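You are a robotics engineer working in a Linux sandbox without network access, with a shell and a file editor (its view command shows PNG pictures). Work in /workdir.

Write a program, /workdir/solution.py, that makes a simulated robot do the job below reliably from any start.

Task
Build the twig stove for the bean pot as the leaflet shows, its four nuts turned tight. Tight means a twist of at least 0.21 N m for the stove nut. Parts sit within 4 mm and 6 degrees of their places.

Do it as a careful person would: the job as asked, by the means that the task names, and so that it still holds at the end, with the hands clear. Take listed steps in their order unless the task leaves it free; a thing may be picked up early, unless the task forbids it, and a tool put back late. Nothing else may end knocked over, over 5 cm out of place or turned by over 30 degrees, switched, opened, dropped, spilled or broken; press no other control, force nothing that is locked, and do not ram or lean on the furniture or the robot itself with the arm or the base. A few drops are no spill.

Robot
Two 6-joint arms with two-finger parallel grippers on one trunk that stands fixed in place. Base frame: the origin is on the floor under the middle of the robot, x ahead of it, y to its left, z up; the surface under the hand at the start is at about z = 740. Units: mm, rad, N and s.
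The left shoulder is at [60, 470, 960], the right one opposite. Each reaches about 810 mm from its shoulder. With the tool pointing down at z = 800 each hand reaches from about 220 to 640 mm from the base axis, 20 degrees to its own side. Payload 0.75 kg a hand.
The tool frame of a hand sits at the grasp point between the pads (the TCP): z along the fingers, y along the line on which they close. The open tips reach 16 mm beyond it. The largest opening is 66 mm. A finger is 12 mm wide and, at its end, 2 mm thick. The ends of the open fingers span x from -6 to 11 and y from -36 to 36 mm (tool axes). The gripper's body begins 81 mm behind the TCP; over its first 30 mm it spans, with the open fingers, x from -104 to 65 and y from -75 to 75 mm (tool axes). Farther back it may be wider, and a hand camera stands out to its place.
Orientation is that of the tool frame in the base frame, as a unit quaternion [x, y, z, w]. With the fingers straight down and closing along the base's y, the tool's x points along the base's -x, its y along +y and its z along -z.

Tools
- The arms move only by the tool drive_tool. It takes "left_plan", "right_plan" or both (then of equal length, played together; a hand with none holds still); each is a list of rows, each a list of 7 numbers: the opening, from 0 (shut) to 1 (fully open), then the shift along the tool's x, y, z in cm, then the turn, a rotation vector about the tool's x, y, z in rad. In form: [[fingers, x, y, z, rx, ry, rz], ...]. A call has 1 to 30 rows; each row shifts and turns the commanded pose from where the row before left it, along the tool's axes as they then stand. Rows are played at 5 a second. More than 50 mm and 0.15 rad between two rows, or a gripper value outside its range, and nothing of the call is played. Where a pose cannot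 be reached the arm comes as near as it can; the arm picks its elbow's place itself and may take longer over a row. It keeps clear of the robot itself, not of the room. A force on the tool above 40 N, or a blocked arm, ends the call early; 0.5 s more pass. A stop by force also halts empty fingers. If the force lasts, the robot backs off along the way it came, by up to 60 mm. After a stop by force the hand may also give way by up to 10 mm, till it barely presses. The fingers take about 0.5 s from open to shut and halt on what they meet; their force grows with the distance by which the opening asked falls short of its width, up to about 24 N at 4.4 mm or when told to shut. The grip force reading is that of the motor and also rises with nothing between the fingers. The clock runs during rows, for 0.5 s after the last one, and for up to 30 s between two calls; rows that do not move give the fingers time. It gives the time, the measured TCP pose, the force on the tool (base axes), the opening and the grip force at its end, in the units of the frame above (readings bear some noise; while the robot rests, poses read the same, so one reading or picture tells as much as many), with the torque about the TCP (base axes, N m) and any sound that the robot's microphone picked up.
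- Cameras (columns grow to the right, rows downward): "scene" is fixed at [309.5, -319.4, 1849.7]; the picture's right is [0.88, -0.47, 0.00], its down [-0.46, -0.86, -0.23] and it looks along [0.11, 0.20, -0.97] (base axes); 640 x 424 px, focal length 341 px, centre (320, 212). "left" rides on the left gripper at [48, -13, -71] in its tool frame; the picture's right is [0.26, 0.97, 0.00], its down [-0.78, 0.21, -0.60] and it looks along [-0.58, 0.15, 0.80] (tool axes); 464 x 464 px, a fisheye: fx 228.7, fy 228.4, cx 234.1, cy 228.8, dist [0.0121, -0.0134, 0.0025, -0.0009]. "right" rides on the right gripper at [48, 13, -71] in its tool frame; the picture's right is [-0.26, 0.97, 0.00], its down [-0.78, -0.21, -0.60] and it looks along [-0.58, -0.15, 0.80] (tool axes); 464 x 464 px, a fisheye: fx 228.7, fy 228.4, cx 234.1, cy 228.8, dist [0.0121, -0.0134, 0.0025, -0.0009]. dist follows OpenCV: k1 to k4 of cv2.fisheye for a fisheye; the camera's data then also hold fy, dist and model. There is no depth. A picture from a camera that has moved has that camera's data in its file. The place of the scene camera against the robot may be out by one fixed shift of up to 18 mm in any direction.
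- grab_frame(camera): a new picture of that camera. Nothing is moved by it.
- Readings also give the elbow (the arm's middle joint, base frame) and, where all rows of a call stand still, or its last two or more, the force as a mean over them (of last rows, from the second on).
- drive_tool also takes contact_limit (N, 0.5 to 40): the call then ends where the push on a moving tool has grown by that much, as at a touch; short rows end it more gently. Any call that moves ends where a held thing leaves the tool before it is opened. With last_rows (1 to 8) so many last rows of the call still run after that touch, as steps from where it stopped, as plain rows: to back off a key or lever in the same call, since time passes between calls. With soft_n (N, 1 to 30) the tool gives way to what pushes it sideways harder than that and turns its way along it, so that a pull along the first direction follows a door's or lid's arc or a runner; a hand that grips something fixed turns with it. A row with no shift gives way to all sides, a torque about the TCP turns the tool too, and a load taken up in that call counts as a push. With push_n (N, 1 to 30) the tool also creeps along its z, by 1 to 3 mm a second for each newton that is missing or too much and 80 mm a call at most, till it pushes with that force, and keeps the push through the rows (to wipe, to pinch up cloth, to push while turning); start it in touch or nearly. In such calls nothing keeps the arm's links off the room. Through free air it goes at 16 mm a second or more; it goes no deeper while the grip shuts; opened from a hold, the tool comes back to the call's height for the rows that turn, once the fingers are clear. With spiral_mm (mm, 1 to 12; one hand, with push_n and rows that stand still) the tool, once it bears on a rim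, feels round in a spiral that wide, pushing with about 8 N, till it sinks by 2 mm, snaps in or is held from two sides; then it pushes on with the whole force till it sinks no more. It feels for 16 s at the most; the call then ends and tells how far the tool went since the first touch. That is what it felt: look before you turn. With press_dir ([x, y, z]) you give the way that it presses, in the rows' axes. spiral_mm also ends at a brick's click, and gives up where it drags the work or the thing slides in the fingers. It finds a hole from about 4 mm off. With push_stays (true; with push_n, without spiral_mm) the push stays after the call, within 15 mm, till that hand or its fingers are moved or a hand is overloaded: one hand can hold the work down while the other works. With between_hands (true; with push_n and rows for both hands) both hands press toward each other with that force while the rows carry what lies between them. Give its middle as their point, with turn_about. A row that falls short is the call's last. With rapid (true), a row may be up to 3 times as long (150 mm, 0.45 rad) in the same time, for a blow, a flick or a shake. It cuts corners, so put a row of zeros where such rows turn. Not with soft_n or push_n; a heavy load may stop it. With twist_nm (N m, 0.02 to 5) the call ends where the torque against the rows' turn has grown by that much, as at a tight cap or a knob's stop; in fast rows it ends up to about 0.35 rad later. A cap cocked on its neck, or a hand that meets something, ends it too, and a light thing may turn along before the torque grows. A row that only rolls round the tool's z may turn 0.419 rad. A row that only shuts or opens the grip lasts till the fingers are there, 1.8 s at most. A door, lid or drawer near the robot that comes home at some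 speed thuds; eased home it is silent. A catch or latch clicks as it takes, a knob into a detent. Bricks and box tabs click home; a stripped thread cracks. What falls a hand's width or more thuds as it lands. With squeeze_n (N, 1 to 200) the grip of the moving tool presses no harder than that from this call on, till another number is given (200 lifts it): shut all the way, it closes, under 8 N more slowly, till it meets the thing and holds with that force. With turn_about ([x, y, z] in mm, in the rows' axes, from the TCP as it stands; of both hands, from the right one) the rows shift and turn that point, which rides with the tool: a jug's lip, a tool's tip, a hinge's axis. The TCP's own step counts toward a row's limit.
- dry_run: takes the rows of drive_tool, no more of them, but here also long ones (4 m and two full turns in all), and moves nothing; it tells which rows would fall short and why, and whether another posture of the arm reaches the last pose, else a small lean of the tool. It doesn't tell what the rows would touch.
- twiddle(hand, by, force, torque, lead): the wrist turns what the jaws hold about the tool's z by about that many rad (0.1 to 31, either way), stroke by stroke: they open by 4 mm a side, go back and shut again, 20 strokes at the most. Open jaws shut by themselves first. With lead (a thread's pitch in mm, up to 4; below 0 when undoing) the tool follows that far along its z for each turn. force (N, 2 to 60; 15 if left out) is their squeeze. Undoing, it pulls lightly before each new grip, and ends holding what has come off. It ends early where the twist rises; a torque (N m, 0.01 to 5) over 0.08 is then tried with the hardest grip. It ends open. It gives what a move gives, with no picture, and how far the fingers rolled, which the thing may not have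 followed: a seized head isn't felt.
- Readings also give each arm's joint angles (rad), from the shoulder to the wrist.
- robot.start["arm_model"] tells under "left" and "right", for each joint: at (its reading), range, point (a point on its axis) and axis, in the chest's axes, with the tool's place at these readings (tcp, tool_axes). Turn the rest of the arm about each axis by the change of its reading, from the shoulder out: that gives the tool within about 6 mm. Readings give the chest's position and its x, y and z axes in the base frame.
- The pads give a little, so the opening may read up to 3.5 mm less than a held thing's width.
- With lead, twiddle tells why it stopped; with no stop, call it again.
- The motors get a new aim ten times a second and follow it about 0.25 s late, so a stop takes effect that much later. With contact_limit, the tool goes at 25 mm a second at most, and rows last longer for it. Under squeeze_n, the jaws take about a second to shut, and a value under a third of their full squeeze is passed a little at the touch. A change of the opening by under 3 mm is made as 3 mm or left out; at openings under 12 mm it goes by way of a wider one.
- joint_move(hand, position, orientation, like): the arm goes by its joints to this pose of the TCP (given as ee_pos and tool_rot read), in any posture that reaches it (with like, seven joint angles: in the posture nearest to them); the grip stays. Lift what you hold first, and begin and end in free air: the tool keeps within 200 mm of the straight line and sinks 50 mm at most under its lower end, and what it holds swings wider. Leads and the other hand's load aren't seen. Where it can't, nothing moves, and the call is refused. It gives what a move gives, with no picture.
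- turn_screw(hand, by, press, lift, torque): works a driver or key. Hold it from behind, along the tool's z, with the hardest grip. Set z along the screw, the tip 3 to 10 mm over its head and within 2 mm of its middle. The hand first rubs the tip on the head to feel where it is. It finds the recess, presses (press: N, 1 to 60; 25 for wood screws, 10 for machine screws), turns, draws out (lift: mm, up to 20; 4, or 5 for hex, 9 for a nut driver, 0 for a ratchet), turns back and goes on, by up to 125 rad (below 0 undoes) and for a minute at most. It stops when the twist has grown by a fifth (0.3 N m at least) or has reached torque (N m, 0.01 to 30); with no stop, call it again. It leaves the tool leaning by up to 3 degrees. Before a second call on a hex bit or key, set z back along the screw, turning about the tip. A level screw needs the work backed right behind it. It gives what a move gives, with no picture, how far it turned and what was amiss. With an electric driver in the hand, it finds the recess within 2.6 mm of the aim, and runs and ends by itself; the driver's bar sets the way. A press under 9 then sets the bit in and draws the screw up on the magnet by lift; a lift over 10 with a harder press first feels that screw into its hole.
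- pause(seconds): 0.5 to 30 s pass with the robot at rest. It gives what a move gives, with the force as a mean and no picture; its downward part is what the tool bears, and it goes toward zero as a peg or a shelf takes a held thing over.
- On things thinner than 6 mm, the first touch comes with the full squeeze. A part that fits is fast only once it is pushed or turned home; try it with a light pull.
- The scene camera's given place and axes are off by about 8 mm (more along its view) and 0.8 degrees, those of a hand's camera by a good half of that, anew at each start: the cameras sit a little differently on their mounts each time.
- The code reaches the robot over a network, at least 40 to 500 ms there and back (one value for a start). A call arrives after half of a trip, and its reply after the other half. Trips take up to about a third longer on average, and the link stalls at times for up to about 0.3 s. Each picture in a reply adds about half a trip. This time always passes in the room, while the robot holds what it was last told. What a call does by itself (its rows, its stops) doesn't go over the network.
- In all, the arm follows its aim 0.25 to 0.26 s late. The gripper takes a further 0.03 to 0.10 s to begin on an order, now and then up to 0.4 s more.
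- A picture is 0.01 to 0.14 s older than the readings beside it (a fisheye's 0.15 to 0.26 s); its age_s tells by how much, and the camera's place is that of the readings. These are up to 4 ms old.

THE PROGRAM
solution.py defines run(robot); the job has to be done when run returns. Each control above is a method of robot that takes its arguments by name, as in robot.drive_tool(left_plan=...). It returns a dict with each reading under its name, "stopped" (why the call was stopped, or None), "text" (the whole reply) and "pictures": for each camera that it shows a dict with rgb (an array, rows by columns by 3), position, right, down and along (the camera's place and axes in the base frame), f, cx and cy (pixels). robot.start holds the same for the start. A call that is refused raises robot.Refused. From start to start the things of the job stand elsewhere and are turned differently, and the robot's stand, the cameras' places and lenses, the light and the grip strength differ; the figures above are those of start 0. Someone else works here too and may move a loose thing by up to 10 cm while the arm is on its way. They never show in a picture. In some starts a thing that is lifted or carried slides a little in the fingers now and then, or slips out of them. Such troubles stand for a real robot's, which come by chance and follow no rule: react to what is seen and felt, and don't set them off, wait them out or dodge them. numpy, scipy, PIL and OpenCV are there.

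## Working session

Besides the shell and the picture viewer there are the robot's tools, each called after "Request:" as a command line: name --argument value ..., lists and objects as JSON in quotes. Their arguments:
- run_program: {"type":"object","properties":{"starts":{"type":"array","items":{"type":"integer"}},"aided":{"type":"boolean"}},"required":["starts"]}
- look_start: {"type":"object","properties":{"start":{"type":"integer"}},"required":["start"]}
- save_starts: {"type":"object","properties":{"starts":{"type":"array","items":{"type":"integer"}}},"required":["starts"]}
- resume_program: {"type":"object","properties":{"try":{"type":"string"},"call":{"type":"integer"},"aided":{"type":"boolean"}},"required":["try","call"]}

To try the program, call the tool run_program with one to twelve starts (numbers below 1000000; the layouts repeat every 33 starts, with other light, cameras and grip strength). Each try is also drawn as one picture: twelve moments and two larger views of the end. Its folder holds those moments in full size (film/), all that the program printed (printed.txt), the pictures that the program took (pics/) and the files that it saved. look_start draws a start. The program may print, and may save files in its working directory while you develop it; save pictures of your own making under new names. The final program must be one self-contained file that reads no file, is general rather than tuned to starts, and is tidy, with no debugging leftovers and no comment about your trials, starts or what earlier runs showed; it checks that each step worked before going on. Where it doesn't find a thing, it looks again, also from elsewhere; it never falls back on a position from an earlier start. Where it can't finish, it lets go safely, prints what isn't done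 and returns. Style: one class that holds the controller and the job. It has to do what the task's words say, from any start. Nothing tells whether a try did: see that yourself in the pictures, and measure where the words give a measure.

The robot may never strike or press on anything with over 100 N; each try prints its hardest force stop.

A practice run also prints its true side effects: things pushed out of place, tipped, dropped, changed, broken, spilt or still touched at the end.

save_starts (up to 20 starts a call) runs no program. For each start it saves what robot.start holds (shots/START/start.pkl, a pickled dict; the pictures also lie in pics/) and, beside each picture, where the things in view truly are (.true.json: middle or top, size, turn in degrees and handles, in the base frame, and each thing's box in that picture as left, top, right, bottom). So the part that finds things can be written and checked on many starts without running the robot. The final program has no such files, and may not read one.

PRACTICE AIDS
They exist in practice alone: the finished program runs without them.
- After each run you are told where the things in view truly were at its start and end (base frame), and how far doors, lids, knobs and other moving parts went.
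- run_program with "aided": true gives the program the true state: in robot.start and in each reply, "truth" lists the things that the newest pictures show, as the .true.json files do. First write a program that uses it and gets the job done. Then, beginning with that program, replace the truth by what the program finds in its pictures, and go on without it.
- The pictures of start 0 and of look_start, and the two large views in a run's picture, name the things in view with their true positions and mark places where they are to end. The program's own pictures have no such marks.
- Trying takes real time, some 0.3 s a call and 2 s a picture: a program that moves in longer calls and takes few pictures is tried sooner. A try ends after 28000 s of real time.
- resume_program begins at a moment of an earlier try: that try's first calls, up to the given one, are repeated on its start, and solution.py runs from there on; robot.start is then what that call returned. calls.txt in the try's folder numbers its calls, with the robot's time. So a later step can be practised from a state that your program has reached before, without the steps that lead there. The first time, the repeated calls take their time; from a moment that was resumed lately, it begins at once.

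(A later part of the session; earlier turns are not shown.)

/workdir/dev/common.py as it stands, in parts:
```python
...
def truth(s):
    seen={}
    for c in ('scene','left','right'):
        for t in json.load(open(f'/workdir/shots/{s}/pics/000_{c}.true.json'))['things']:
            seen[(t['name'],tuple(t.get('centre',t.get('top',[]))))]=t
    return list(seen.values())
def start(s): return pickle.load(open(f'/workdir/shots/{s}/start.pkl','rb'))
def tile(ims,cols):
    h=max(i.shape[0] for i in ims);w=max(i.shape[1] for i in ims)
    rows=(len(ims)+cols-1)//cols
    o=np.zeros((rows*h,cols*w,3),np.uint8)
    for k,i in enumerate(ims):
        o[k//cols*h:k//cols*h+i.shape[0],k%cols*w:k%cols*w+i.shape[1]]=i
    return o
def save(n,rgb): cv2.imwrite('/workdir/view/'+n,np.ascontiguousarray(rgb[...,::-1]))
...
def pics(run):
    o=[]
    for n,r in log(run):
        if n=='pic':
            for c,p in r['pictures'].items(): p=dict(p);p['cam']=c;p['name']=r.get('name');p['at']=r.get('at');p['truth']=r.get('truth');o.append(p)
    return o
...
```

```bash
cd /workdir; cat dev/src/d_vision.py dev/common.py dev/geo.py dev/ex.py
```

```text
# ---------------------------------------------------------------------------------- pictures

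class Match:
    """A shape's pose in the camera's frame as fitted to a picture.

    `share` is how much of its visible outline lies on edges of the picture, `length` that
    outline's length in pixels, and `information` what the picture alone tells of the pose.
    """

    def __init__(self, frame, share=0.0, length=0.0, information=np.zeros((6, 6)), surprise=0.0):
        self.frame, self.share, self.length = frame, share, length
        self.information, self.surprise = information, surprise

    @property
    def merit(self):
        return self.share - 0.002 * self.surprise


class Picture:
    """A camera picture, with the means to fit the outlines of shapes to its edges."""

    DIRECTIONS = 8
    CONTRAST = 0.025

    def __init__(self, data):
        self.rgb = np.asarray(data["rgb"], np.uint8)
        self.focal = np.array([data["f"], data.get("fy", data["f"])])
        self.centre = np.array([data["cx"], data["cy"]])
        self.bend = np.r_[np.asarray(data["dist"])[::-1], 1]
        rows, columns = np.indices(self.rgb.shape[:2])
        self.clear = np.hypot(columns - self.centre[0], rows - self.centre[1]) < 0.525 * len(rows)
        self.clear[[0, 1, -2, -1]] = self.clear[:, [0, 1, -2, -1]] = False
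        self.shade = cv2.GaussianBlur(np.log(self.rgb.astype(np.float32) + 60), (0, 0), 0.6)
        self.random = np.random.default_rng(0)

    def pixels(self, points):
        aside = np.hypot(points[..., 0], points[..., 1]) + 1e-9
        angle = np.arctan2(aside, points[..., 2])
        scale = angle * np.polyval(self.bend, np.minimum(angle, 1.4) ** 2) / aside
        return points[..., :2] * scale[..., None] * self.focal + self.centre

    def rays(self, pixels):
        flat = (np.asarray(pixels, float) - self.centre) / self.focal
        angle = bent = norm(flat)
        for _ in range(4):
            angle = bent / np.polyval(self.bend, angle ** 2)
        return np.concatenate([unit(flat) * np.sin(angle)[..., None], np.cos(angle)[..., None]], -1)

    def _cells(self, pixels):
        rows, columns = self.clear.shape
        return (np.clip(pixels[..., 1] + 0.5, 0, rows - 1).astype(int),
                np.clip(pixels[..., 0] + 0.5, 0, columns - 1).astype(int))

    def shows(self, points):
        return self.clear[self._cells(self.pixels(points))]

    @cached_property
    def edge_nearness(self):
        """For each direction, a map that is high on edges that face that way and fades off them."""
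        across = cv2.Sobel(self.shade, -1, 1, 0, scale=1 / 8)
        down = cv2.Sobel(self.shade, -1, 0, 1, scale=1 / 8)
        mean = np.full((1, 3), 1 / 3)
        xx, yy, xy = (cv2.transform(a * b, mean) for a, b in ((across, across), (down, down), (across, down)))
        strength, facing = np.sqrt(xx + yy), np.arctan2(2 * xy, xx - yy) / 2
        rows, columns = np.indices(strength.shape, np.float32)
        dx, dy = np.cos(facing), np.sin(facing)
        beside = np.maximum(cv2.remap(strength, columns + dx, rows + dy, cv2.INTER_LINEAR),
                            cv2.remap(strength, columns - dx, rows - dy, cv2.INTER_LINEAR))
        crest = (strength >= beside) & self.clear
        worth, facing = self._worth(strength[crest]), facing[crest]
        kernels = [cv2.getStructuringElement(kind, (3, 3)) for kind in (cv2.MORPH_CROSS, cv2.MORPH_RECT)]
        maps = np.zeros((self.DIRECTIONS, *strength.shape), np.float32)
        for index, layer in enumerate(maps):
            layer[crest] = worth * np.cos(facing - index * np.pi / self.DIRECTIONS) ** 8
            for kernel in kernels * 3:
                np.maximum(layer, 0.72 * cv2.dilate(layer, kernel), out=layer)
        maps[:, ~self.clear] = 0.2
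        return maps

    def _worth(self, strength):
        return strength ** 2 / (strength ** 2 + self.CONTRAST ** 2)

    def outline(self, shape, frame, others=(), most=500):
        """Evenly spread points of the shape's outline that neither it nor the others hide."""
        points, runs = shape.outline(inverse(frame)[:3, 3])
        seen = carry(frame, points)
        length = norm(self.pixels(carry(frame, points + runs)) - self.pixels(seen)) * self.shows(seen)
        spacing = max(2.0, length.sum() / most)
        chosen = np.diff(np.floor(np.cumsum(np.minimum(length, spacing)) / spacing), prepend=0) > 0
        points, runs, seen = points[chosen], runs[chosen], seen[chosen]
        length = np.maximum(length[chosen], spacing)
        shown = np.ones(len(points), bool)
        for other, other_frame in others:
            back = inverse(other_frame)
            shown &= ~other.hides(carry(back, seen), back[:3, 3], 0.7)
        return points[shown], runs[shown], length[shown].sum()

    def _project(self, points, runs, frame):
        """Pixels and normals of outline points, and how the pixels move with the pose."""
        seen = carry(frame, points)
        pixels = self.pixels(seen)
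        slope = np.stack([self.pixels(seen + 0.01 * axis) - pixels for axis in frame[:3, :3].T], -1) * 100
        along = unit(np.einsum("nij,nj->ni", slope, runs))
        return pixels, along[:, ::-1] * [1, -1], np.concatenate([slope, np.cross(points[:, None], slope)], 2)

    def edges_across(self, pixels, normals, reach):
        """Offsets and worth of the edges that cross each normal within so many pixels."""
        offsets = np.arange(-reach - 1, reach + 1.1, 0.5)
        line = pixels[:, None] + offsets[:, None] * normals[:, None]
        aside = (normals[:, ::-1] * [1.2, -1.2])[:, None]
        left, middle, right = (cv2.remap(self.shade, (line + side * aside).astype(np.float32), None, cv2.INTER_CUBIC)
                               for side in (-1, 0, 1))
        profile = (left + middle + right) / 3
        strength = norm(profile[:, 2:] - profile[:, :-2]) / 3 ** 0.5
        skew = norm(right - left)[:, 2:-2] / 3 ** 0.5 / 2.4
        before, peak, after = strength[:, :-2], strength[:, 1:-1], strength[:, 2:]
        crest = (peak > before) & (peak >= after) & (skew < 0.7 * peak) & self.clear[self._cells(line[:, 2:-2])]
        worth = self._worth(peak) * crest * (peak / (strength.max(1, keepdims=True) + 1e-9)) ** 0.3
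        places = offsets[2:-2] + crest * 0.25 * (after - before) / np.maximum(2 * peak - before - after, 1e-9)
        best = np.argsort(-worth, axis=1)[:, :3]
        return np.take_along_axis(places, best, 1), np.take_along_axis(worth, best, 1)

    def _search(self, points, runs, guess, spread, count):
        """Promising poses within the spread about the guess, by annealed random search."""
        every = max(1, len(points) // 120)
        points = points[::every]
        _, normals, motion = self._project(points, runs[::every], guess)
        facing = np.round(np.arctan2(normals[:, 1], normals[:, 0]) / np.pi * self.DIRECTIONS).astype(int)
        root = np.linalg.cholesky(spread)
        scaled = motion.reshape(-1, 6) @ root
        sizes, ways = np.linalg.eigh(scaled.T @ scaled / len(points))
        sizes, root = np.sqrt(np.maximum(sizes, 1e-9)), root @ ways
        points = points.astype(np.float32)

        def scores(draws):
            changes = draws @ root.T
            turns = guess[:3, :3] @ Rotation.from_rotvec(changes[:, 3:]).as_matrix()
            seen = points @ turns.transpose(0, 2, 1) + carry(guess, changes[:, :3])[:, None]
            nearness = self.edge_nearness[(facing % self.DIRECTIONS, *self._cells(self.pixels(seen)))]
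            return nearness.mean(1) - 0.002 * (draws ** 2).sum(1)

        draws = self.random.normal(size=(int(np.clip(12 * np.prod(1 + sizes / 2), 200, 2500)), 6))
        draws[0] = 0
        values = scores(draws)
        for keep, tries, stride in ((24, 16, 3.0), (14, 20, 2.0), (8, 24, 1.2), (count, 30, 0.7)):
            leaders = []
            for index in np.argsort(-values)[:200]:
                if len(leaders) < keep and (norm((draws[leaders] - draws[index]) * sizes) > 2.5).all():
                    leaders.append(index)
            steps = self.random.normal(size=(len(leaders), tries, 6)) * np.minimum(0.6 * stride / sizes, 0.6)
            steps[:, 0] = 0
            trials = draws[leaders, None] + steps
            values = scores(trials.reshape(-1, 6)).reshape(-1, tries)
            draws, values = trials[np.arange(len(leaders)), values.argmax(1)], values.max(1)
        return [guess @ from_change(root @ draw) for draw in draws[values > 0.8 * values.max() - 0.01]]

    @staticmethod
    def _own_edges(pixels, normals, places, spacing):
        """Which of the edges lie nearer to their own line of the outline than to one beside it."""
        pixels, normals = pixels.astype(np.float32), normals.astype(np.float32)
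        tangents = normals[:, ::-1] * np.float32([1, -1])
        across, along = (ways @ pixels.T - (ways * pixels).sum(1, keepdims=True) for ways in (normals, tangents))
        across *= (np.abs(along) < 0.6 * spacing) & (np.abs(normals @ normals.T) > 0.9)
        upper = np.where(across > 0.8, across, np.inf).min(1, keepdims=True)
        lower = np.where(across < -0.8, across, -np.inf).max(1, keepdims=True)
        return (places < 0.6 * upper) & (places > 0.6 * lower)

    def _settle(self, points, runs, length, frame, guess, spread, widths):
        """Draws the outline onto the nearest edges, heeding ever nearer ones."""
        firmness = np.linalg.inv(spread)
        pixels, normals, motion = self._project(points, runs, frame)
        motion = np.einsum("ni,nij->nj", normals, motion)
        places, worth = self.edges_across(pixels, normals, round(2 * widths[0] + 1))
        if widths[0] <= 1:
            worth *= self._own_edges(pixels, normals, places, length / len(points))
        before, change = to_change(inverse(guess) @ frame), np.zeros(6)
        trust = min(1.0, 150 / len(points)) / 0.6 ** 2
        for width in widths:
            misses = places - (motion @ change)[:, None]
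            likely = worth * np.exp(-0.5 * (misses / width) ** 2)
            weights = likely / (likely.sum(1, keepdims=True) + 0.15) * trust
            information = motion.T @ (weights.sum(1)[:, None] * motion)
            pull = motion.T @ (weights * misses).sum(1) - firmness @ (before + change)
            change = change + np.linalg.solve(information + firmness, pull)
        share = (worth * np.exp(-0.5 * ((places - (motion @ change)[:, None]) / 0.9) ** 2)).max(1).mean()
        total = before + change
        return Match(frame @ from_change(change), share, length, information, total @ firmness @ total)

    def fit(self, shape, guess, spread, others=(), count=4):
        """The best match of the shape near the guess; `count` rival poses are followed up."""
        points, runs, length = self.outline(shape, guess, others, 250)
        if len(points) < 12:
            return Match(guess)
        starts = self._search(points, runs, guess, spread, count) if count else []
        best = max((self._settle(points, runs, length, start, guess, spread, (2, 2, 1.5, 1.5, 1, 1, 1))
                    for start in starts + [guess]), key=lambda match: match.merit)
        points, runs, length = self.outline(shape, best.frame, others)
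        if len(points) < 12:
            return Match(guess)
        for widths in ((1.5, 1.5, 1.2, 1, 1), (1, 0.8, 0.7, 0.7), (0.7, 0.7, 0.7)):
            best = self._settle(points, runs, length, best.frame, guess, spread, widths)
        return best


import json,pickle,numpy as np,cv2,glob
def truth(s):
    seen={}
    for c in ('scene','left','right'):
        for t in json.load(open(f'/workdir/shots/{s}/pics/000_{c}.true.json'))['things']:
            seen[(t['name'],tuple(t.get('centre',t.get('top',[]))))]=t
    return list(seen.values())
def start(s): return pickle.load(open(f'/workdir/shots/{s}/start.pkl','rb'))
def tile(ims,cols):
    h=max(i.shape[0] for i in ims);w=max(i.shape[1] for i in ims)
    rows=(len(ims)+cols-1)//cols
    o=np.zeros((rows*h,cols*w,3),np.uint8)
    for k,i in enumerate(ims):
        o[k//cols*h:k//cols*h+i.shape[0],k%cols*w:k%cols*w+i.shape[1]]=i
    return o
def save(n,rgb): cv2.imwrite('/workdir/view/'+n,np.ascontiguousarray(rgb[...,::-1]))
def log(run):
    return pickle.load(open(glob.glob(f'/workdir/runs/{run:03d}_*/log.pkl' if isinstance(run,int) else f'/workdir/runs/{run[0]:03d}_start{run[1]}/log.pkl')[0],'rb'))
def pics(run):
    o=[]
    for n,r in log(run):
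        if n=='pic':
            for c,p in r['pictures'].items(): p=dict(p);p['cam']=c;p['name']=r.get('name');p['at']=r.get('at');p['truth']=r.get('truth');o.append(p)
    return o
def up(i,f=2): return cv2.resize(i,None,fx=f,fy=f,interpolation=cv2.INTER_CUBIC)
np.set_printoptions(precision=2,suppress=True,linewidth=200)
import numpy as np,cv2
from scipy.spatial.transform import Rotation as Rot
def camR(p): return np.array([p['right'],p['down'],p['along']],float).T
def rays(p,uv):
    uv=np.atleast_2d(np.array(uv,float))
    x=(uv[:,0]-p['cx'])/p['f'];y=(uv[:,1]-p['cy'])/p.get('fy',p['f'])
    if p.get('model')=='fisheye':
        r=np.hypot(x,y)+1e-12;t=r.copy();k=p['dist']
        for i in range(8):
            t2=t*t;t=t-(t*(1+t2*(k[0]+t2*(k[1]+t2*(k[2]+t2*k[3]))))-r)/(1+t2*(3*k[0]+t2*(5*k[1]+t2*(7*k[2]+t2*9*k[3]))))
        d=np.c_[x/r*np.sin(t),y/r*np.sin(t),np.cos(t)]
    else:
        d=np.c_[x,y,np.ones_like(x)];d/=np.linalg.norm(d,axis=1)[:,None]
    return d@camR(p).T
def proj(p,X):
    c=(np.atleast_2d(X)-p['position'])@camR(p)
    if p.get('model')=='fisheye':
        r=np.hypot(c[:,0],c[:,1])+1e-12;t=np.arctan2(r,c[:,2]);k=p['dist'];t2=t*t
        s=t*(1+t2*(k[0]+t2*(k[1]+t2*(k[2]+t2*k[3]))))/r
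    else: s=1/c[:,2]
    return np.c_[c[:,0]*s*p['f']+p['cx'],c[:,1]*s*p.get('fy',p['f'])+p['cy']]
def onz(p,uv,z):
    d=rays(p,uv);o=np.array(p['position']);return o+d*((z-o[2])/d[:,2])[:,None]
def tri(obs):
    A=np.zeros((3,3));b=np.zeros(3)
    for p,uv in obs:
        d=rays(p,uv)[0];M=np.eye(3)-np.outer(d,d);A+=M;b+=M@p['position']
    return np.linalg.solve(A,b)
import numpy as np,pickle,os,time
from scipy.spatial.transform import Rotation as Rot
DOWN=np.diag([-1.,1,-1])
def Rz(d): return Rot.from_euler('z',d,degrees=True).as_matrix()
def Ry(d): return Rot.from_euler('y',d,degrees=True).as_matrix()
def Rx(d): return Rot.from_euler('x',d,degrees=True).as_matrix()
np.set_printoptions(precision=2,suppress=True,linewidth=200)
class Ex:
    def __init__(s,robot):
        s.r=robot;s.last=robot.start;s.log=[('start',robot.start)]
        s.cmd={h:s.pose(h) for h in('left','right')};s.g={h:min(1,robot.start[h+'_width']/66) for h in('left','right')}
    def pose(s,h): return np.array(s.last[h+'_ee_pos'],float),Rot.from_quat(s.last[h+'_tool_rot']).as_matrix()
    def rec(s,n,r):
        s.log.append((n,r))
        if 'left_ee_pos' in r: s.last=r
        return r
    def go(s,h,p=None,R=None,g=None,step=40,rstep=.14,hold=0,**kw):
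        p0,R0=s.cmd[h]
        p=p0 if p is None else np.array(p,float);R=R0 if R is None else R
        if g is not None: s.g[h]=g
        rv=Rot.from_matrix(R0.T@R).as_rotvec()
        n=max(1,int(np.ceil(max(np.linalg.norm(p-p0)/step,np.linalg.norm(rv)/rstep))))
        rows=[];Rc=R0
        qs=[ik(h,p0+(p-p0)*i/n,R0@Rot.from_rotvec(rv*i/n).as_matrix()) for i in range(n+1)]
        if not all(ok(h,p0+(p-p0)*i/n,R0@Rot.from_rotvec(rv*i/n).as_matrix()) for i in range(1,n+1)) or np.abs(np.diff(qs,axis=0)).max()>1:
            print('BAD PATH',p);return None
        for i in range(n):
            rows.append([float(s.g[h]),*(Rc.T@(p-p0)/n/10).tolist(),*(rv/n).tolist()]);Rc=Rc@Rot.from_rotvec(rv/n).as_matrix()
        rows+=[[float(s.g[h]),0,0,0,0,0,0]]*hold
        for i in range(0,len(rows),30):
            r=s.r.drive_tool(**{h+'_plan':rows[i:i+30]},**kw)
            r['cmd']=(h,p,R);s.rec('go',r)
            if r['stopped']: break
            assert 'out of reach' not in r['text'],r['text']
        s.cmd[h]=(p,R)
        pm,Rm=s.pose(h)
        0 and print(f't={r["time"]:.1f}',h,'cmd',p,'err',pm-p,np.degrees(Rot.from_matrix(Rm@R.T).as_rotvec()),'F',r[h+'_ft_force'],'w',r[h+'_width'],r[h+'_finger_force'],r['stopped'] or '')
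        if r['stopped']: s.cmd[h]=(pm,Rm)
        return r
    def pic(s,c,name=''):
        r=s.r.grab_frame(camera=c);r['name']=name;r['at']={k:v for k,v in s.last.items() if k not in('pictures','at')};return s.rec('pic',r)
    def save(s): pickle.dump(s.log,open('log.pkl','wb'))
SH={'left':np.array([60,470,960.]),'right':np.array([60,-470,960.])}
SG={'left':np.array([-1,1,1,-1,1,-1.]),'right':np.ones(6)}
def rz(a): return Rz(np.degrees(a))
def ry(a): return Ry(np.degrees(a))
def qof(r,h): return np.array(r[h+'_joint angles'])[[0,1,3,4,5,6]]*SG[h]
def fk(h,q):
    A=rz(q[0])@ry(q[1]);B=A@ry(q[2]);R=B@rz(q[3])@ry(q[4])@rz(q[5])
    return SH[h]+A@[59.55,0,300]+B@[0,0,300]+R[:,2]*199.8,R
def ik(h,p,R):
    w=np.array(p)-R[:,2]*199.8-SH[h];az=np.arctan2(w[1],w[0]);r=np.hypot(w[0],w[1]);d=np.linalg.norm(w)
    L=np.hypot(59.55,300);o=np.arctan2(59.55,300)
    c=(d*d-L*L-300**2)/(600*L)
    if c>1: return None
    e=np.arccos(c);a=np.arctan2(r,w[2])-np.arctan2(300*np.sin(e),L+300*c)
    M=(rz(az)@ry(a+e)).T@R
    return np.array([az,a-o,e+o,np.arctan2(M[1,2],M[0,2]),np.arccos(np.clip(M[2,2],-1,1)),np.arctan2(M[2,1],-M[2,0])])
def ok(h,p,R):
    q=ik(h,p,R)
    return q is not None and q[2]>.35 and q[1]<1.2 and 0.3<q[4]<2.18 and q[2]<2.8 and abs(q[5])<3 and abs(q[3])<3
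TC={'left':np.array([48,-13,-71.]),'right':np.array([48,13,-71.])}
def view(e,h,T,dist,az=0,tilt=0,roll=0,name='',zmin=0):
    """camera looks at T; tool leans by tilt toward azimuth az; roll = yaw of the tool"""
    R=Rz(az)@Ry(-tilt)@Rz(roll-az)@DOWN
    d=R@np.array([-.25,-.06*np.sign(TC[h][1]),.966])
    p=np.array(T)-d*dist-R@TC[h]
    while p[2]<zmin: p-=d
    if not ok(h,p,R): print('no reach',T,az,tilt,roll);return
    e.go(h,p,R,hold=2) and e.pic(h,name)
```

```bash
cd /workdir; cat dev/mv.py dev/b1.py dev/k1.py dev/f1.py dev/s1.py dev/s2.py; cat solution.py; cat dev/build.sh
```

```text
"""multi-view parametric model refinement (dev only)"""
import os
os.environ['OPENBLAS_NUM_THREADS']='1'
from common import *
from lib import *
import geo,time
def camT(p):
    u,s,v=np.linalg.svd(geo.camR(p));return pose(p['position'],u@v)
def mk(p):
    pic=Picture(p);m=np.ones((464,464),np.uint8)
    poly=np.array([[0,320],[150,205],[172,222],[160,380],[320,380],[285,190],[290,168],[464,215],[464,464],[0,464]])
    if p['cam']=='left': poly[:,0]=458-poly[:,0];poly[:6,1]-=25
    cv2.fillPoly(m,[poly],0);pic.clear&=m>0
    return pic
def draw(pic,items,f=2,crop=None):
    im=up(pic.rgb,f)
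    for k,(sh,T) in enumerate(items):
        pts,_,_=pic.outline(sh,T,[o for j,o in enumerate(items) if j!=k],most=3000)
        for u in (pic.pixels(carry(T,pts))+.5)*f-.5: cv2.circle(im,tuple(np.round(u*8).astype(int)),5,[(255,0,0),(0,255,0),(0,255,255),(255,0,255)][k%4],-1,cv2.LINE_AA,3)
    if crop is not None: im=im[int(crop[1]*f):int(crop[3]*f),int(crop[0]*f):int(crop[2]*f)]
    return im
def refine(make,par,free,pics_,Ts,iters=6,w0=1.5,verbose=True):
    par=dict(par)
    for it in range(iters):
        sh=make(**par);shs=[make(**dict(par,**{k:par[k]+.02})) for k in free]
        nf=len(free);H=np.eye(nf)*.3;g=np.zeros(nf);keep=[];res=[]
        width=max(.7,w0*.75**it)
        for pic,T in zip(pics_,Ts):
            pts,runs,ln=pic.outline(sh,T,most=1500)
            pix,nor,mo=pic._project(pts,runs,T);J=np.einsum('ni,nij->nj',nor,mo)
            from scipy.spatial import cKDTree
            K=[]
            for s2 in shs:
                p2,r2=s2.outline(inverse(T)[:3,3])
                d,ii=cKDTree(np.c_[p2,5*np.abs(unit(r2))]).query(np.c_[pts,5*np.abs(unit(runs))])
                k=((p2[ii]-pts)*J[:,:3]).sum(1)/.02;k[np.abs(k)>2.5*norm(J[:,:3])]=0;K.append(k)
            K=np.array(K).reshape(nf,-1).T
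            pl,wo=pic.edges_across(pix,nor,4);wo*=pic._own_edges(pix,nor,pl*1.2,ln/len(pts))
            li=wo*np.exp(-.5*(pl/width)**2);w=li/(li.sum(1,keepdims=True)+.15);W=w.sum(1);r=(w*pl).sum(1)
            A=np.linalg.inv(J.T@(W[:,None]*J)+np.linalg.inv(doubt(5,2)));B=J.T@(W[:,None]*K)
            H+=K.T@(W[:,None]*K)-B.T@A@B;g+=K.T@r-B.T@A@(J.T@r);keep.append((A,B,J.T@r));res.append(li.max(1).mean())
        d=np.linalg.solve(H,g)*1.3
        for k,v in zip(free,d): par[k]+=v
        for i,(A,B,b) in enumerate(keep): Ts[i]=Ts[i]@from_change(A@(1.3*b-B@d))
    if verbose: print({k:round(float(par[k]),2) for k in free},np.round(res,2))
    return par
from mv import *
def base(hw=88,back=88,front=135,pz=18,pz0=10,rz=28,wi=46,wo=49,pi=69,po=72,el=45,eo=48,s=76,co=83,ci=69,ch=61,so=78.5,si=73.5,cho=81.5,chi=70.5,tz=120,cz=119,sr=3,top=139,kx=114,ky=21,kr=9,kb=5,kz=31):
    B=[(-front,back,-hw,hw,pz0,pz)];R=[];O=[]
    for a in(-1,1):
        B+=[(a*wi,a*wo,-wo,wo,pz,rz),(-wo,wo,a*wi,a*wo,pz,rz),(-eo,eo,a*pi,a*po,pz,rz),(wi,po,a*el,a*eo,pz,rz)]
        R+=[(-kx,a*ky,kr,pz,kz)];O+=[(-kx,a*ky,kb,pz,kz)]
        for b in(-1,1):
            B+=[(b*el,b*eo,a*wi,a*po,pz,rz),(a*ci,a*co,b*ci,b*co,pz,tz)]
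            for u,v in((so,cho),(chi,si)): B+=[(a*ch,a*s,b*u,b*v,pz,cz),(a*u,a*v,b*ch,b*s,pz,cz)]
            R+=[(a*s,b*s,sr,tz,top)]
    B+=[(pi,po,-eo,eo,pz,rz)]
    return Shape(B,R,O)
import inspect
def defaults(f): return {k:v.default for k,v in inspect.signature(f).parameters.items()}
if __name__=='__main__':
    P=pics(6)[:13]+pics((7,6))[:14];W=pose((442.5,-108,752))
    PP=[mk(p) for p in P];sh=base();Ts=[]
    for p,pic in zip(P,PP):
        g=inverse(camT(p))@W;t=time.time()
        m=pic.fit(sh,g,doubt(6,3,inverse(g)@pose((0,0,60))))
        m=pic.fit(sh,m.frame,doubt(3,1.5,inverse(g)@pose((0,0,60))))
        Ts.append(m.frame);print('%.2f %.2fs'%(m.share,time.time()-t),end=' | ')
    par=defaults(base);free=[k for k in par if k not in('hw','top')]
    for i in range(2): par=refine(base,par,free,PP,Ts,4)
    pickle.dump((par,Ts),open('b1.pkl','wb'))
    save('a.png',tile([draw(PP[i],[(base(**par),Ts[i])],7,c) for i,c in((13,(185,100,275,190)),(14,(180,90,270,180)),(17,(180,95,270,185)))],3))
from mv import *
import ex
from scipy.optimize import least_squares
par,Ts=pickle.load(open('b1.pkl','rb'))
P=pics(6)[:13]+pics((7,6))[:14];W=pose((442.5,-108,752));h='right'
def rd(p): return pose(p['at'][h+'_ee_pos'],Rotation.from_quat(p['at'][h+'_tool_rot']).as_matrix())
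M=pose((48.3,12.9,-70.6),Rotation.from_matrix([(inverse(rd(p))@camT(p))[:3,:3] for p in P]).mean().as_matrix())
print(np.round(M,5).tolist())
Q=[ex.ik(h,rd(p)[:3,3],(camT(p)@inverse(M))[:3,:3]) for p in P]
def dq(m):
    o=[]
    for q,T in zip(Q,Ts):
        t=W@inverse(T)@inverse(M@from_change(m));o.append(ex.ik(h,t[:3,3],t[:3,:3])-q)
    return np.array(o)*1000
s=least_squares(lambda m:np.r_[(dq(m)-dq(m).mean(0)).ravel()/3,m[:3]/3,m[3:]/.005],np.zeros(6));print(s.x)
for p,q,d,T in zip(P,Q,dq(s.x),Ts):
    t=W@inverse(T)@inverse(M@from_change(s.x))
    print(q,np.round(d).astype(int),np.round(t[:3,3]-rd(p)[:3,3],1),np.round(rotation_vector(t@inverse(rd(p)))/DEG,1))
from mv import *
from scipy.optimize import least_squares
pic=Picture(pics(6)[0])
M=np.array([[-0.25668, -0.77553, -0.57677, 48.3], [0.9665, -0.20576, -0.15345, 12.9], [0.00033, -0.59684, 0.80236, -70.6], [0.0, 0.0, 0.0, 1.0]])
M=M@from_change(np.r_[4.65,-6.48,-3.81,0,0,0]);print(M[:3,3])
D={(66,0,0):dict(A=[(308,126),(587,60)],B=[(326,157),(589,96)],C=[(293,197),(621,129)],D=[(256,466),(730,428)],E=[(183,333),(738,263)],F=[(150,276),(732,175)],G=[(97,275),(838,135)],H1=[(127,432),(817,389)],H2=[(182,464),(780,430)],H3=[(228,488),(753,457)],I=[(287,455),(720,435)],J=[(97,388),(832,324)]),
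(39.9,0,560):dict(A=[(360,674),(530,632)],B=[(373,703)],C=[(343,746),(559,709)],D=[(313,1031),(648,1005)],E=[(233,898)],F=[(200,838),(628,763)],G=[(138,840),(765,715)],H1=[(184,1005),(691,992)],H2=[(242,1037),(674,1023)],H3=[(288,1058)],J=[(153,960),(693,933)]),
(12.9,928,0):dict(A=[(1340,100),(1397,85)],B=[(1354,128)],C=[(1332,177)],D=[(1312,474)],E=[(1243,333)],F=[(1213,266),(1420,228)],G=[(1135,268),(1590,184)],H1=[(1195,460)],H2=[(1250,488)],H3=[(1291,507)],J=[(1168,412),(1458,402)],K=[(1054,399),(1686,356)]),
(0,928,560):dict(A=[(1366,653),(1366,653)],G=[(1172,823),(1518,757)],J=[(1224,975),(1364,972)],K=[(1092,962),(1596,940)],H2=[(1303,1052)],H3=[(1338,1068)])}
N=sorted({k for d in D.values() for k in d})
def f(x):
    V=x[8:].reshape(-1,3);T=inverse(pose((0,x[0],0))@M@turned(x[1:4]));r=[]
    for i,((w,ox,oy),d) in enumerate(D.items()):
        for k,us in d.items():
            for s,u in zip((-1,1),us):
                p=(V[N.index(k)]+[0,(w+x[4+i])/2,0])*[1,s,1]
                r+=list(pic.pixels(carry(T,p))-((np.array(u)-[ox,oy]+.5)/2-.5+[0,150]))
    return np.r_[r,x[1:4]/.01,x[4:8]/.5]
s=least_squares(f,np.r_[np.zeros(8),np.tile([0,3,-20],len(N))])
print(s.x[:8],s.fun.std())
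for k,v in zip(N,s.x[8:].reshape(-1,3)): print(k,v)
def f(x):
    V=x[20:].reshape(-1,3);T=inverse(pose((0,x[0],0))@M@turned(x[1:4]));r=[]
    for i,((w,ox,oy),d) in enumerate(D.items()):
        for k,us in d.items():
            for s,u in zip((-1,1),us):
                v=V[N.index(k)]
                v=carry(from_change(s*np.r_[x[8],0,x[9:13]]),v)
                p=(v+[0,(w+x[4+i])/2,0])*[1,s,1]
                r+=list(pic.pixels(carry(T,p))-((np.array(u)-[ox,oy]+.5)/2-.5+[0,150]))
    return np.r_[r,x[1:4]/.02,x[4:8]/.5,x[8:10],x[10:20]/.01]
s=least_squares(f,np.r_[np.zeros(20),np.tile([0,3,-20],len(N))],loss='soft_l1',f_scale=.5)
print(s.x[:13],s.x[1:4]/DEG,s.x[10:13]/DEG,np.median(abs(s.fun)),s.fun.std())
for k,v in zip(N,s.x[20:].reshape(-1,3)): print(k,v)
ks=[(w,k,s_) for (w,_,_),d in D.items() for k,us in d.items() for s_,u in zip((-1,1),us)]
print([(k,r.round(1).tolist()) for k,r in zip(ks,s.fun[:2*len(ks)].reshape(-1,2)) if norm(r)>1.2])
from common import *
from ex import *
def qm(r,h):
    q0=qof(r,h);p=np.array(r[h+'_ee_pos']);f=fk(h,q0)[0]
    J=np.array([(fk(h,q0+1e-4*e)[0]-f)/1e-4 for e in np.eye(6)]).T
    return q0+np.linalg.pinv(J)@(p-f-(np.array(r['chest position'])-[0,0,960]))
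if __name__=='__main__':
  out=[]
  for s in(6,41):
    L=[r for n,r in log((8,s)) if n=='go'][1:]
    q0=ik(*L[0]['cmd']);out.append([( (ik(*r['cmd'])-q0)[0]*1000,(qm(r,'right')-ik(*r['cmd']))*1000,r['chest position']) for r in L[:41]])
  for a,b in zip(*out): print('%4.0f'%a[0],' '.join('%5.1f'%v for v in a[1]),'|',' '.join('%5.1f'%v for v in b[1]))
from s1 import *
def jac(h,q):
    f,R=fk(h,q);J=[]
    for e in np.eye(6):
        g,S=fk(h,q+1e-4*e);J.append(np.r_[(g-f)/1000,Rot.from_matrix(S@R.T).as_rotvec()]/1e-4)
    return np.array(J).T
if __name__=='__main__':
  h='right'
  L=[r for n,r in log((8,41)) if n=='go'][1:]
  for r in L[:24]+L[41:70]:
    q=qm(r,h);qc=ik(*r['cmd']);tau=jac(h,q).T@np.r_[r[h+'_ft_force'],r[h+'_torque']]
    d=rz(-q[0])@(np.array(r[h+'_ee_pos'])-r['cmd'][1])
    print('%4.0f'%(qc[0]*1000),' '.join('%5.1f'%v for v in (q-qc)*1000),'|',' '.join('%5.2f'%v for v in tau[:5]),'|',' '.join('%4.1f'%v for v in d))
import sys,os
sys.path.insert(0,'/workdir/dev')
from ex import *
def run(robot):
    e=Ex(robot);h='right'
    try:
        e.go('left',[300,330,1050])
        t=time.time()
        for P in([440,-90,960],[330,-350,930]):
            e.go(h,P,DOWN,hold=1)
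            q0=ik(h,P,DOWN)
            for d in [20,40,42,44,45,46,47,48,44,40,36,32,28,24,20,16,12,8,4,0,-1,-2,-3,-4,-20,-40,-36,-32,-28,-24,-20,-16,-12,-8,-4,0,0,0,0]:
                e.go(h,*fk(h,q0+np.array([1,1,-1,1,1,1])*d/1000))
            r=robot.pause(seconds=10);r['cmd']=e.last['cmd'];e.rec('go',r)
        print(time.time()-t)
    finally: e.save()
cd /workdir/dev; cat src/*.py > lib.py
```

View /workdir/view/leaflet.png

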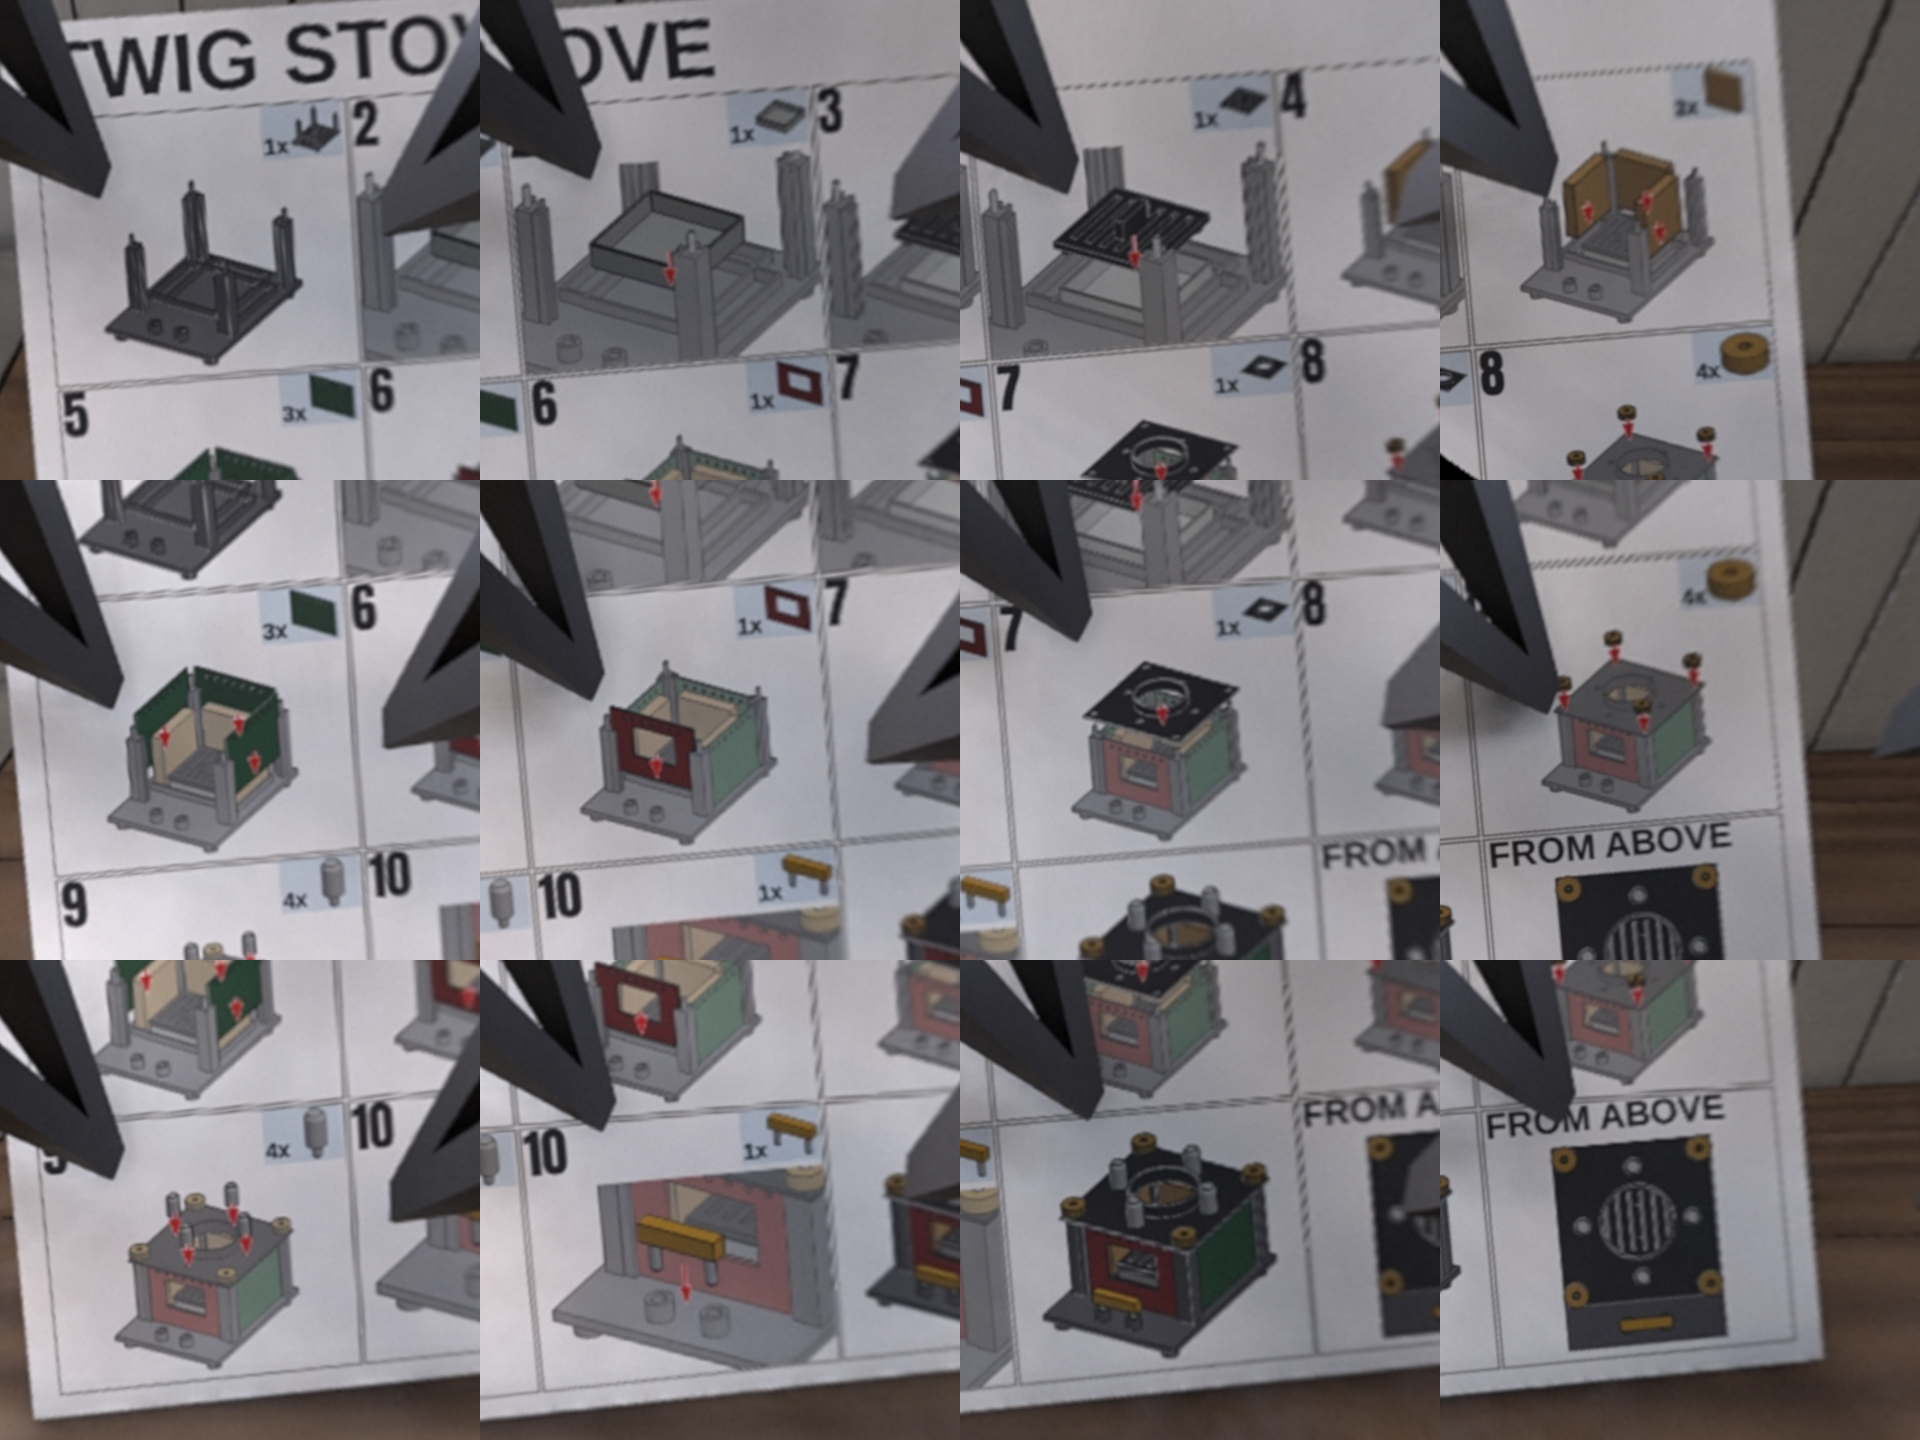

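```bash
cd /workdir/dev; python3 -c "
from common import *
s=start(6)
save('a.png',tile([s['pictures'][c]['rgb'] for c in ('left','right','scene')],3))
P=pics((7,30));print(len(P),[p['name'] for p in P])
save('b.png',tile([p['rgb'] for p in P[:12]],4))
for t in truth(6): print(t)
"
```

```text
12 ['part', 'part', 'part', 'part', 'part', 'part', 'part', 'part', 'part', 'part', 'nuts', '']
{'name': 'stove base', 'centre': [419.0, -108.0, 821.0], 'size': [176.0, 223.0, 139.0], 'yaw': -90.0, 'tilt': 0, 'foot_top_z': [752.0, 891.0], 'box': [307, 72, 444, 217]}
{'name': 'ash pan', 'centre': [477.0, 57.0, 763.0], 'size': [88.0, 88.0, 22.0], 'yaw': -90.0, 'tilt': 0, 'foot_top_z': [752.0, 774.0], 'box': [398, 130, 443, 187]}
{'name': 'fire grate', 'centre': [352.0, 57.0, 766.0], 'size': [88.0, 88.0, 29.0], 'yaw': -90.0, 'tilt': 0, 'foot_top_z': [752.0, 781.0], 'box': [391, 71, 446, 137]}
{'name': 'fire brick', 'centre': [462.0, -238.0, 795.0], 'size': [86.0, 18.0, 86.0], 'yaw': 0.0, 'tilt': 0, 'foot_top_z': [752.0, 838.0], 'box': [298, 165, 322, 186]}
{'name': 'fire brick', 'centre': [462.0, -286.0, 795.0], 'size': [86.0, 18.0, 86.0], 'yaw': 0.0, 'tilt': 0, 'foot_top_z': [752.0, 838.0], 'box': [276, 172, 304, 233]}
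{'name': 'fire brick', 'centre': [462.0, -334.0, 795.0], 'size': [86.0, 18.0, 86.0], 'yaw': 0.0, 'tilt': 0, 'foot_top_z': [752.0, 838.0], 'box': [252, 179, 279, 240]}
{'name': 'stove wall', 'centre': [457.0, -501.0, 801.0], 'size': [134.0, 3.0, 99.0], 'yaw': 0.0, 'tilt': 2, 'foot_top_z': [752.0, 851.0], 'box': [164, 195, 201, 274]}
{'name': 'stove wall', 'centre': [457.0, -461.0, 801.0], 'size': [134.0, 3.0, 99.0], 'yaw': 0.0, 'tilt': 2, 'foot_top_z': [752.0, 851.0], 'box': [184, 189, 217, 269]}
{'name': 'stove wall', 'centre': [457.0, -421.0, 801.0], 'size': [134.0, 3.0, 99.0], 'yaw': 0.0, 'tilt': 2, 'foot_top_z': [752.0, 851.0], 'box': [206, 183, 237, 264]}
{'name': 'stove front', 'centre': [457.0, -381.0, 801.0], 'size': [134.0, 3.0, 99.0], 'yaw': 0.0, 'tilt': 2, 'foot_top_z': [752.0, 851.0], 'box': [228, 175, 256, 259]}
{'name': 'stove top', 'centre': [442.0, 220.0, 771.0], 'size': [174.0, 174.0, 19.0], 'yaw': -90.0, 'tilt': 0, 'foot_top_z': [762.0, 781.0], 'box': [415, 77, 490, 187]}
{'name': 'pot rest', 'centre': [554.0, -431.0, 762.0], 'size': [19.0, 19.0, 45.0], 'yaw': -107.0, 'tilt': 0, 'foot_top_z': [740.0, 785.0]}
{'name': 'pot rest', 'centre': [328.0, -413.0, 774.0], 'size': [19.0, 19.0, 45.0], 'yaw': 90.0, 'tilt': 0, 'foot_top_z': [752.0, 797.0], 'box': [193, 149, 205, 165]}
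{'name': 'pot rest', 'centre': [267.0, -376.0, 774.0], 'size': [19.0, 19.0, 45.0], 'yaw': 169.0, 'tilt': 0, 'foot_top_z': [752.0, 797.0], 'box': [198, 110, 212, 124]}
{'name': 'pot rest', 'centre': [209.0, -325.0, 762.0], 'size': [19.0, 19.0, 45.0], 'yaw': -47.0, 'tilt': 0, 'foot_top_z': [740.0, 785.0], 'box': [215, 68, 228, 80]}
{'name': 'twig bar', 'centre': [347.0, -548.0, 758.0], 'size': [58.0, 12.0, 36.0], 'yaw': -9.0, 'tilt': 0, 'foot_top_z': [740.0, 776.0], 'box': [133, 173, 153, 205]}
```

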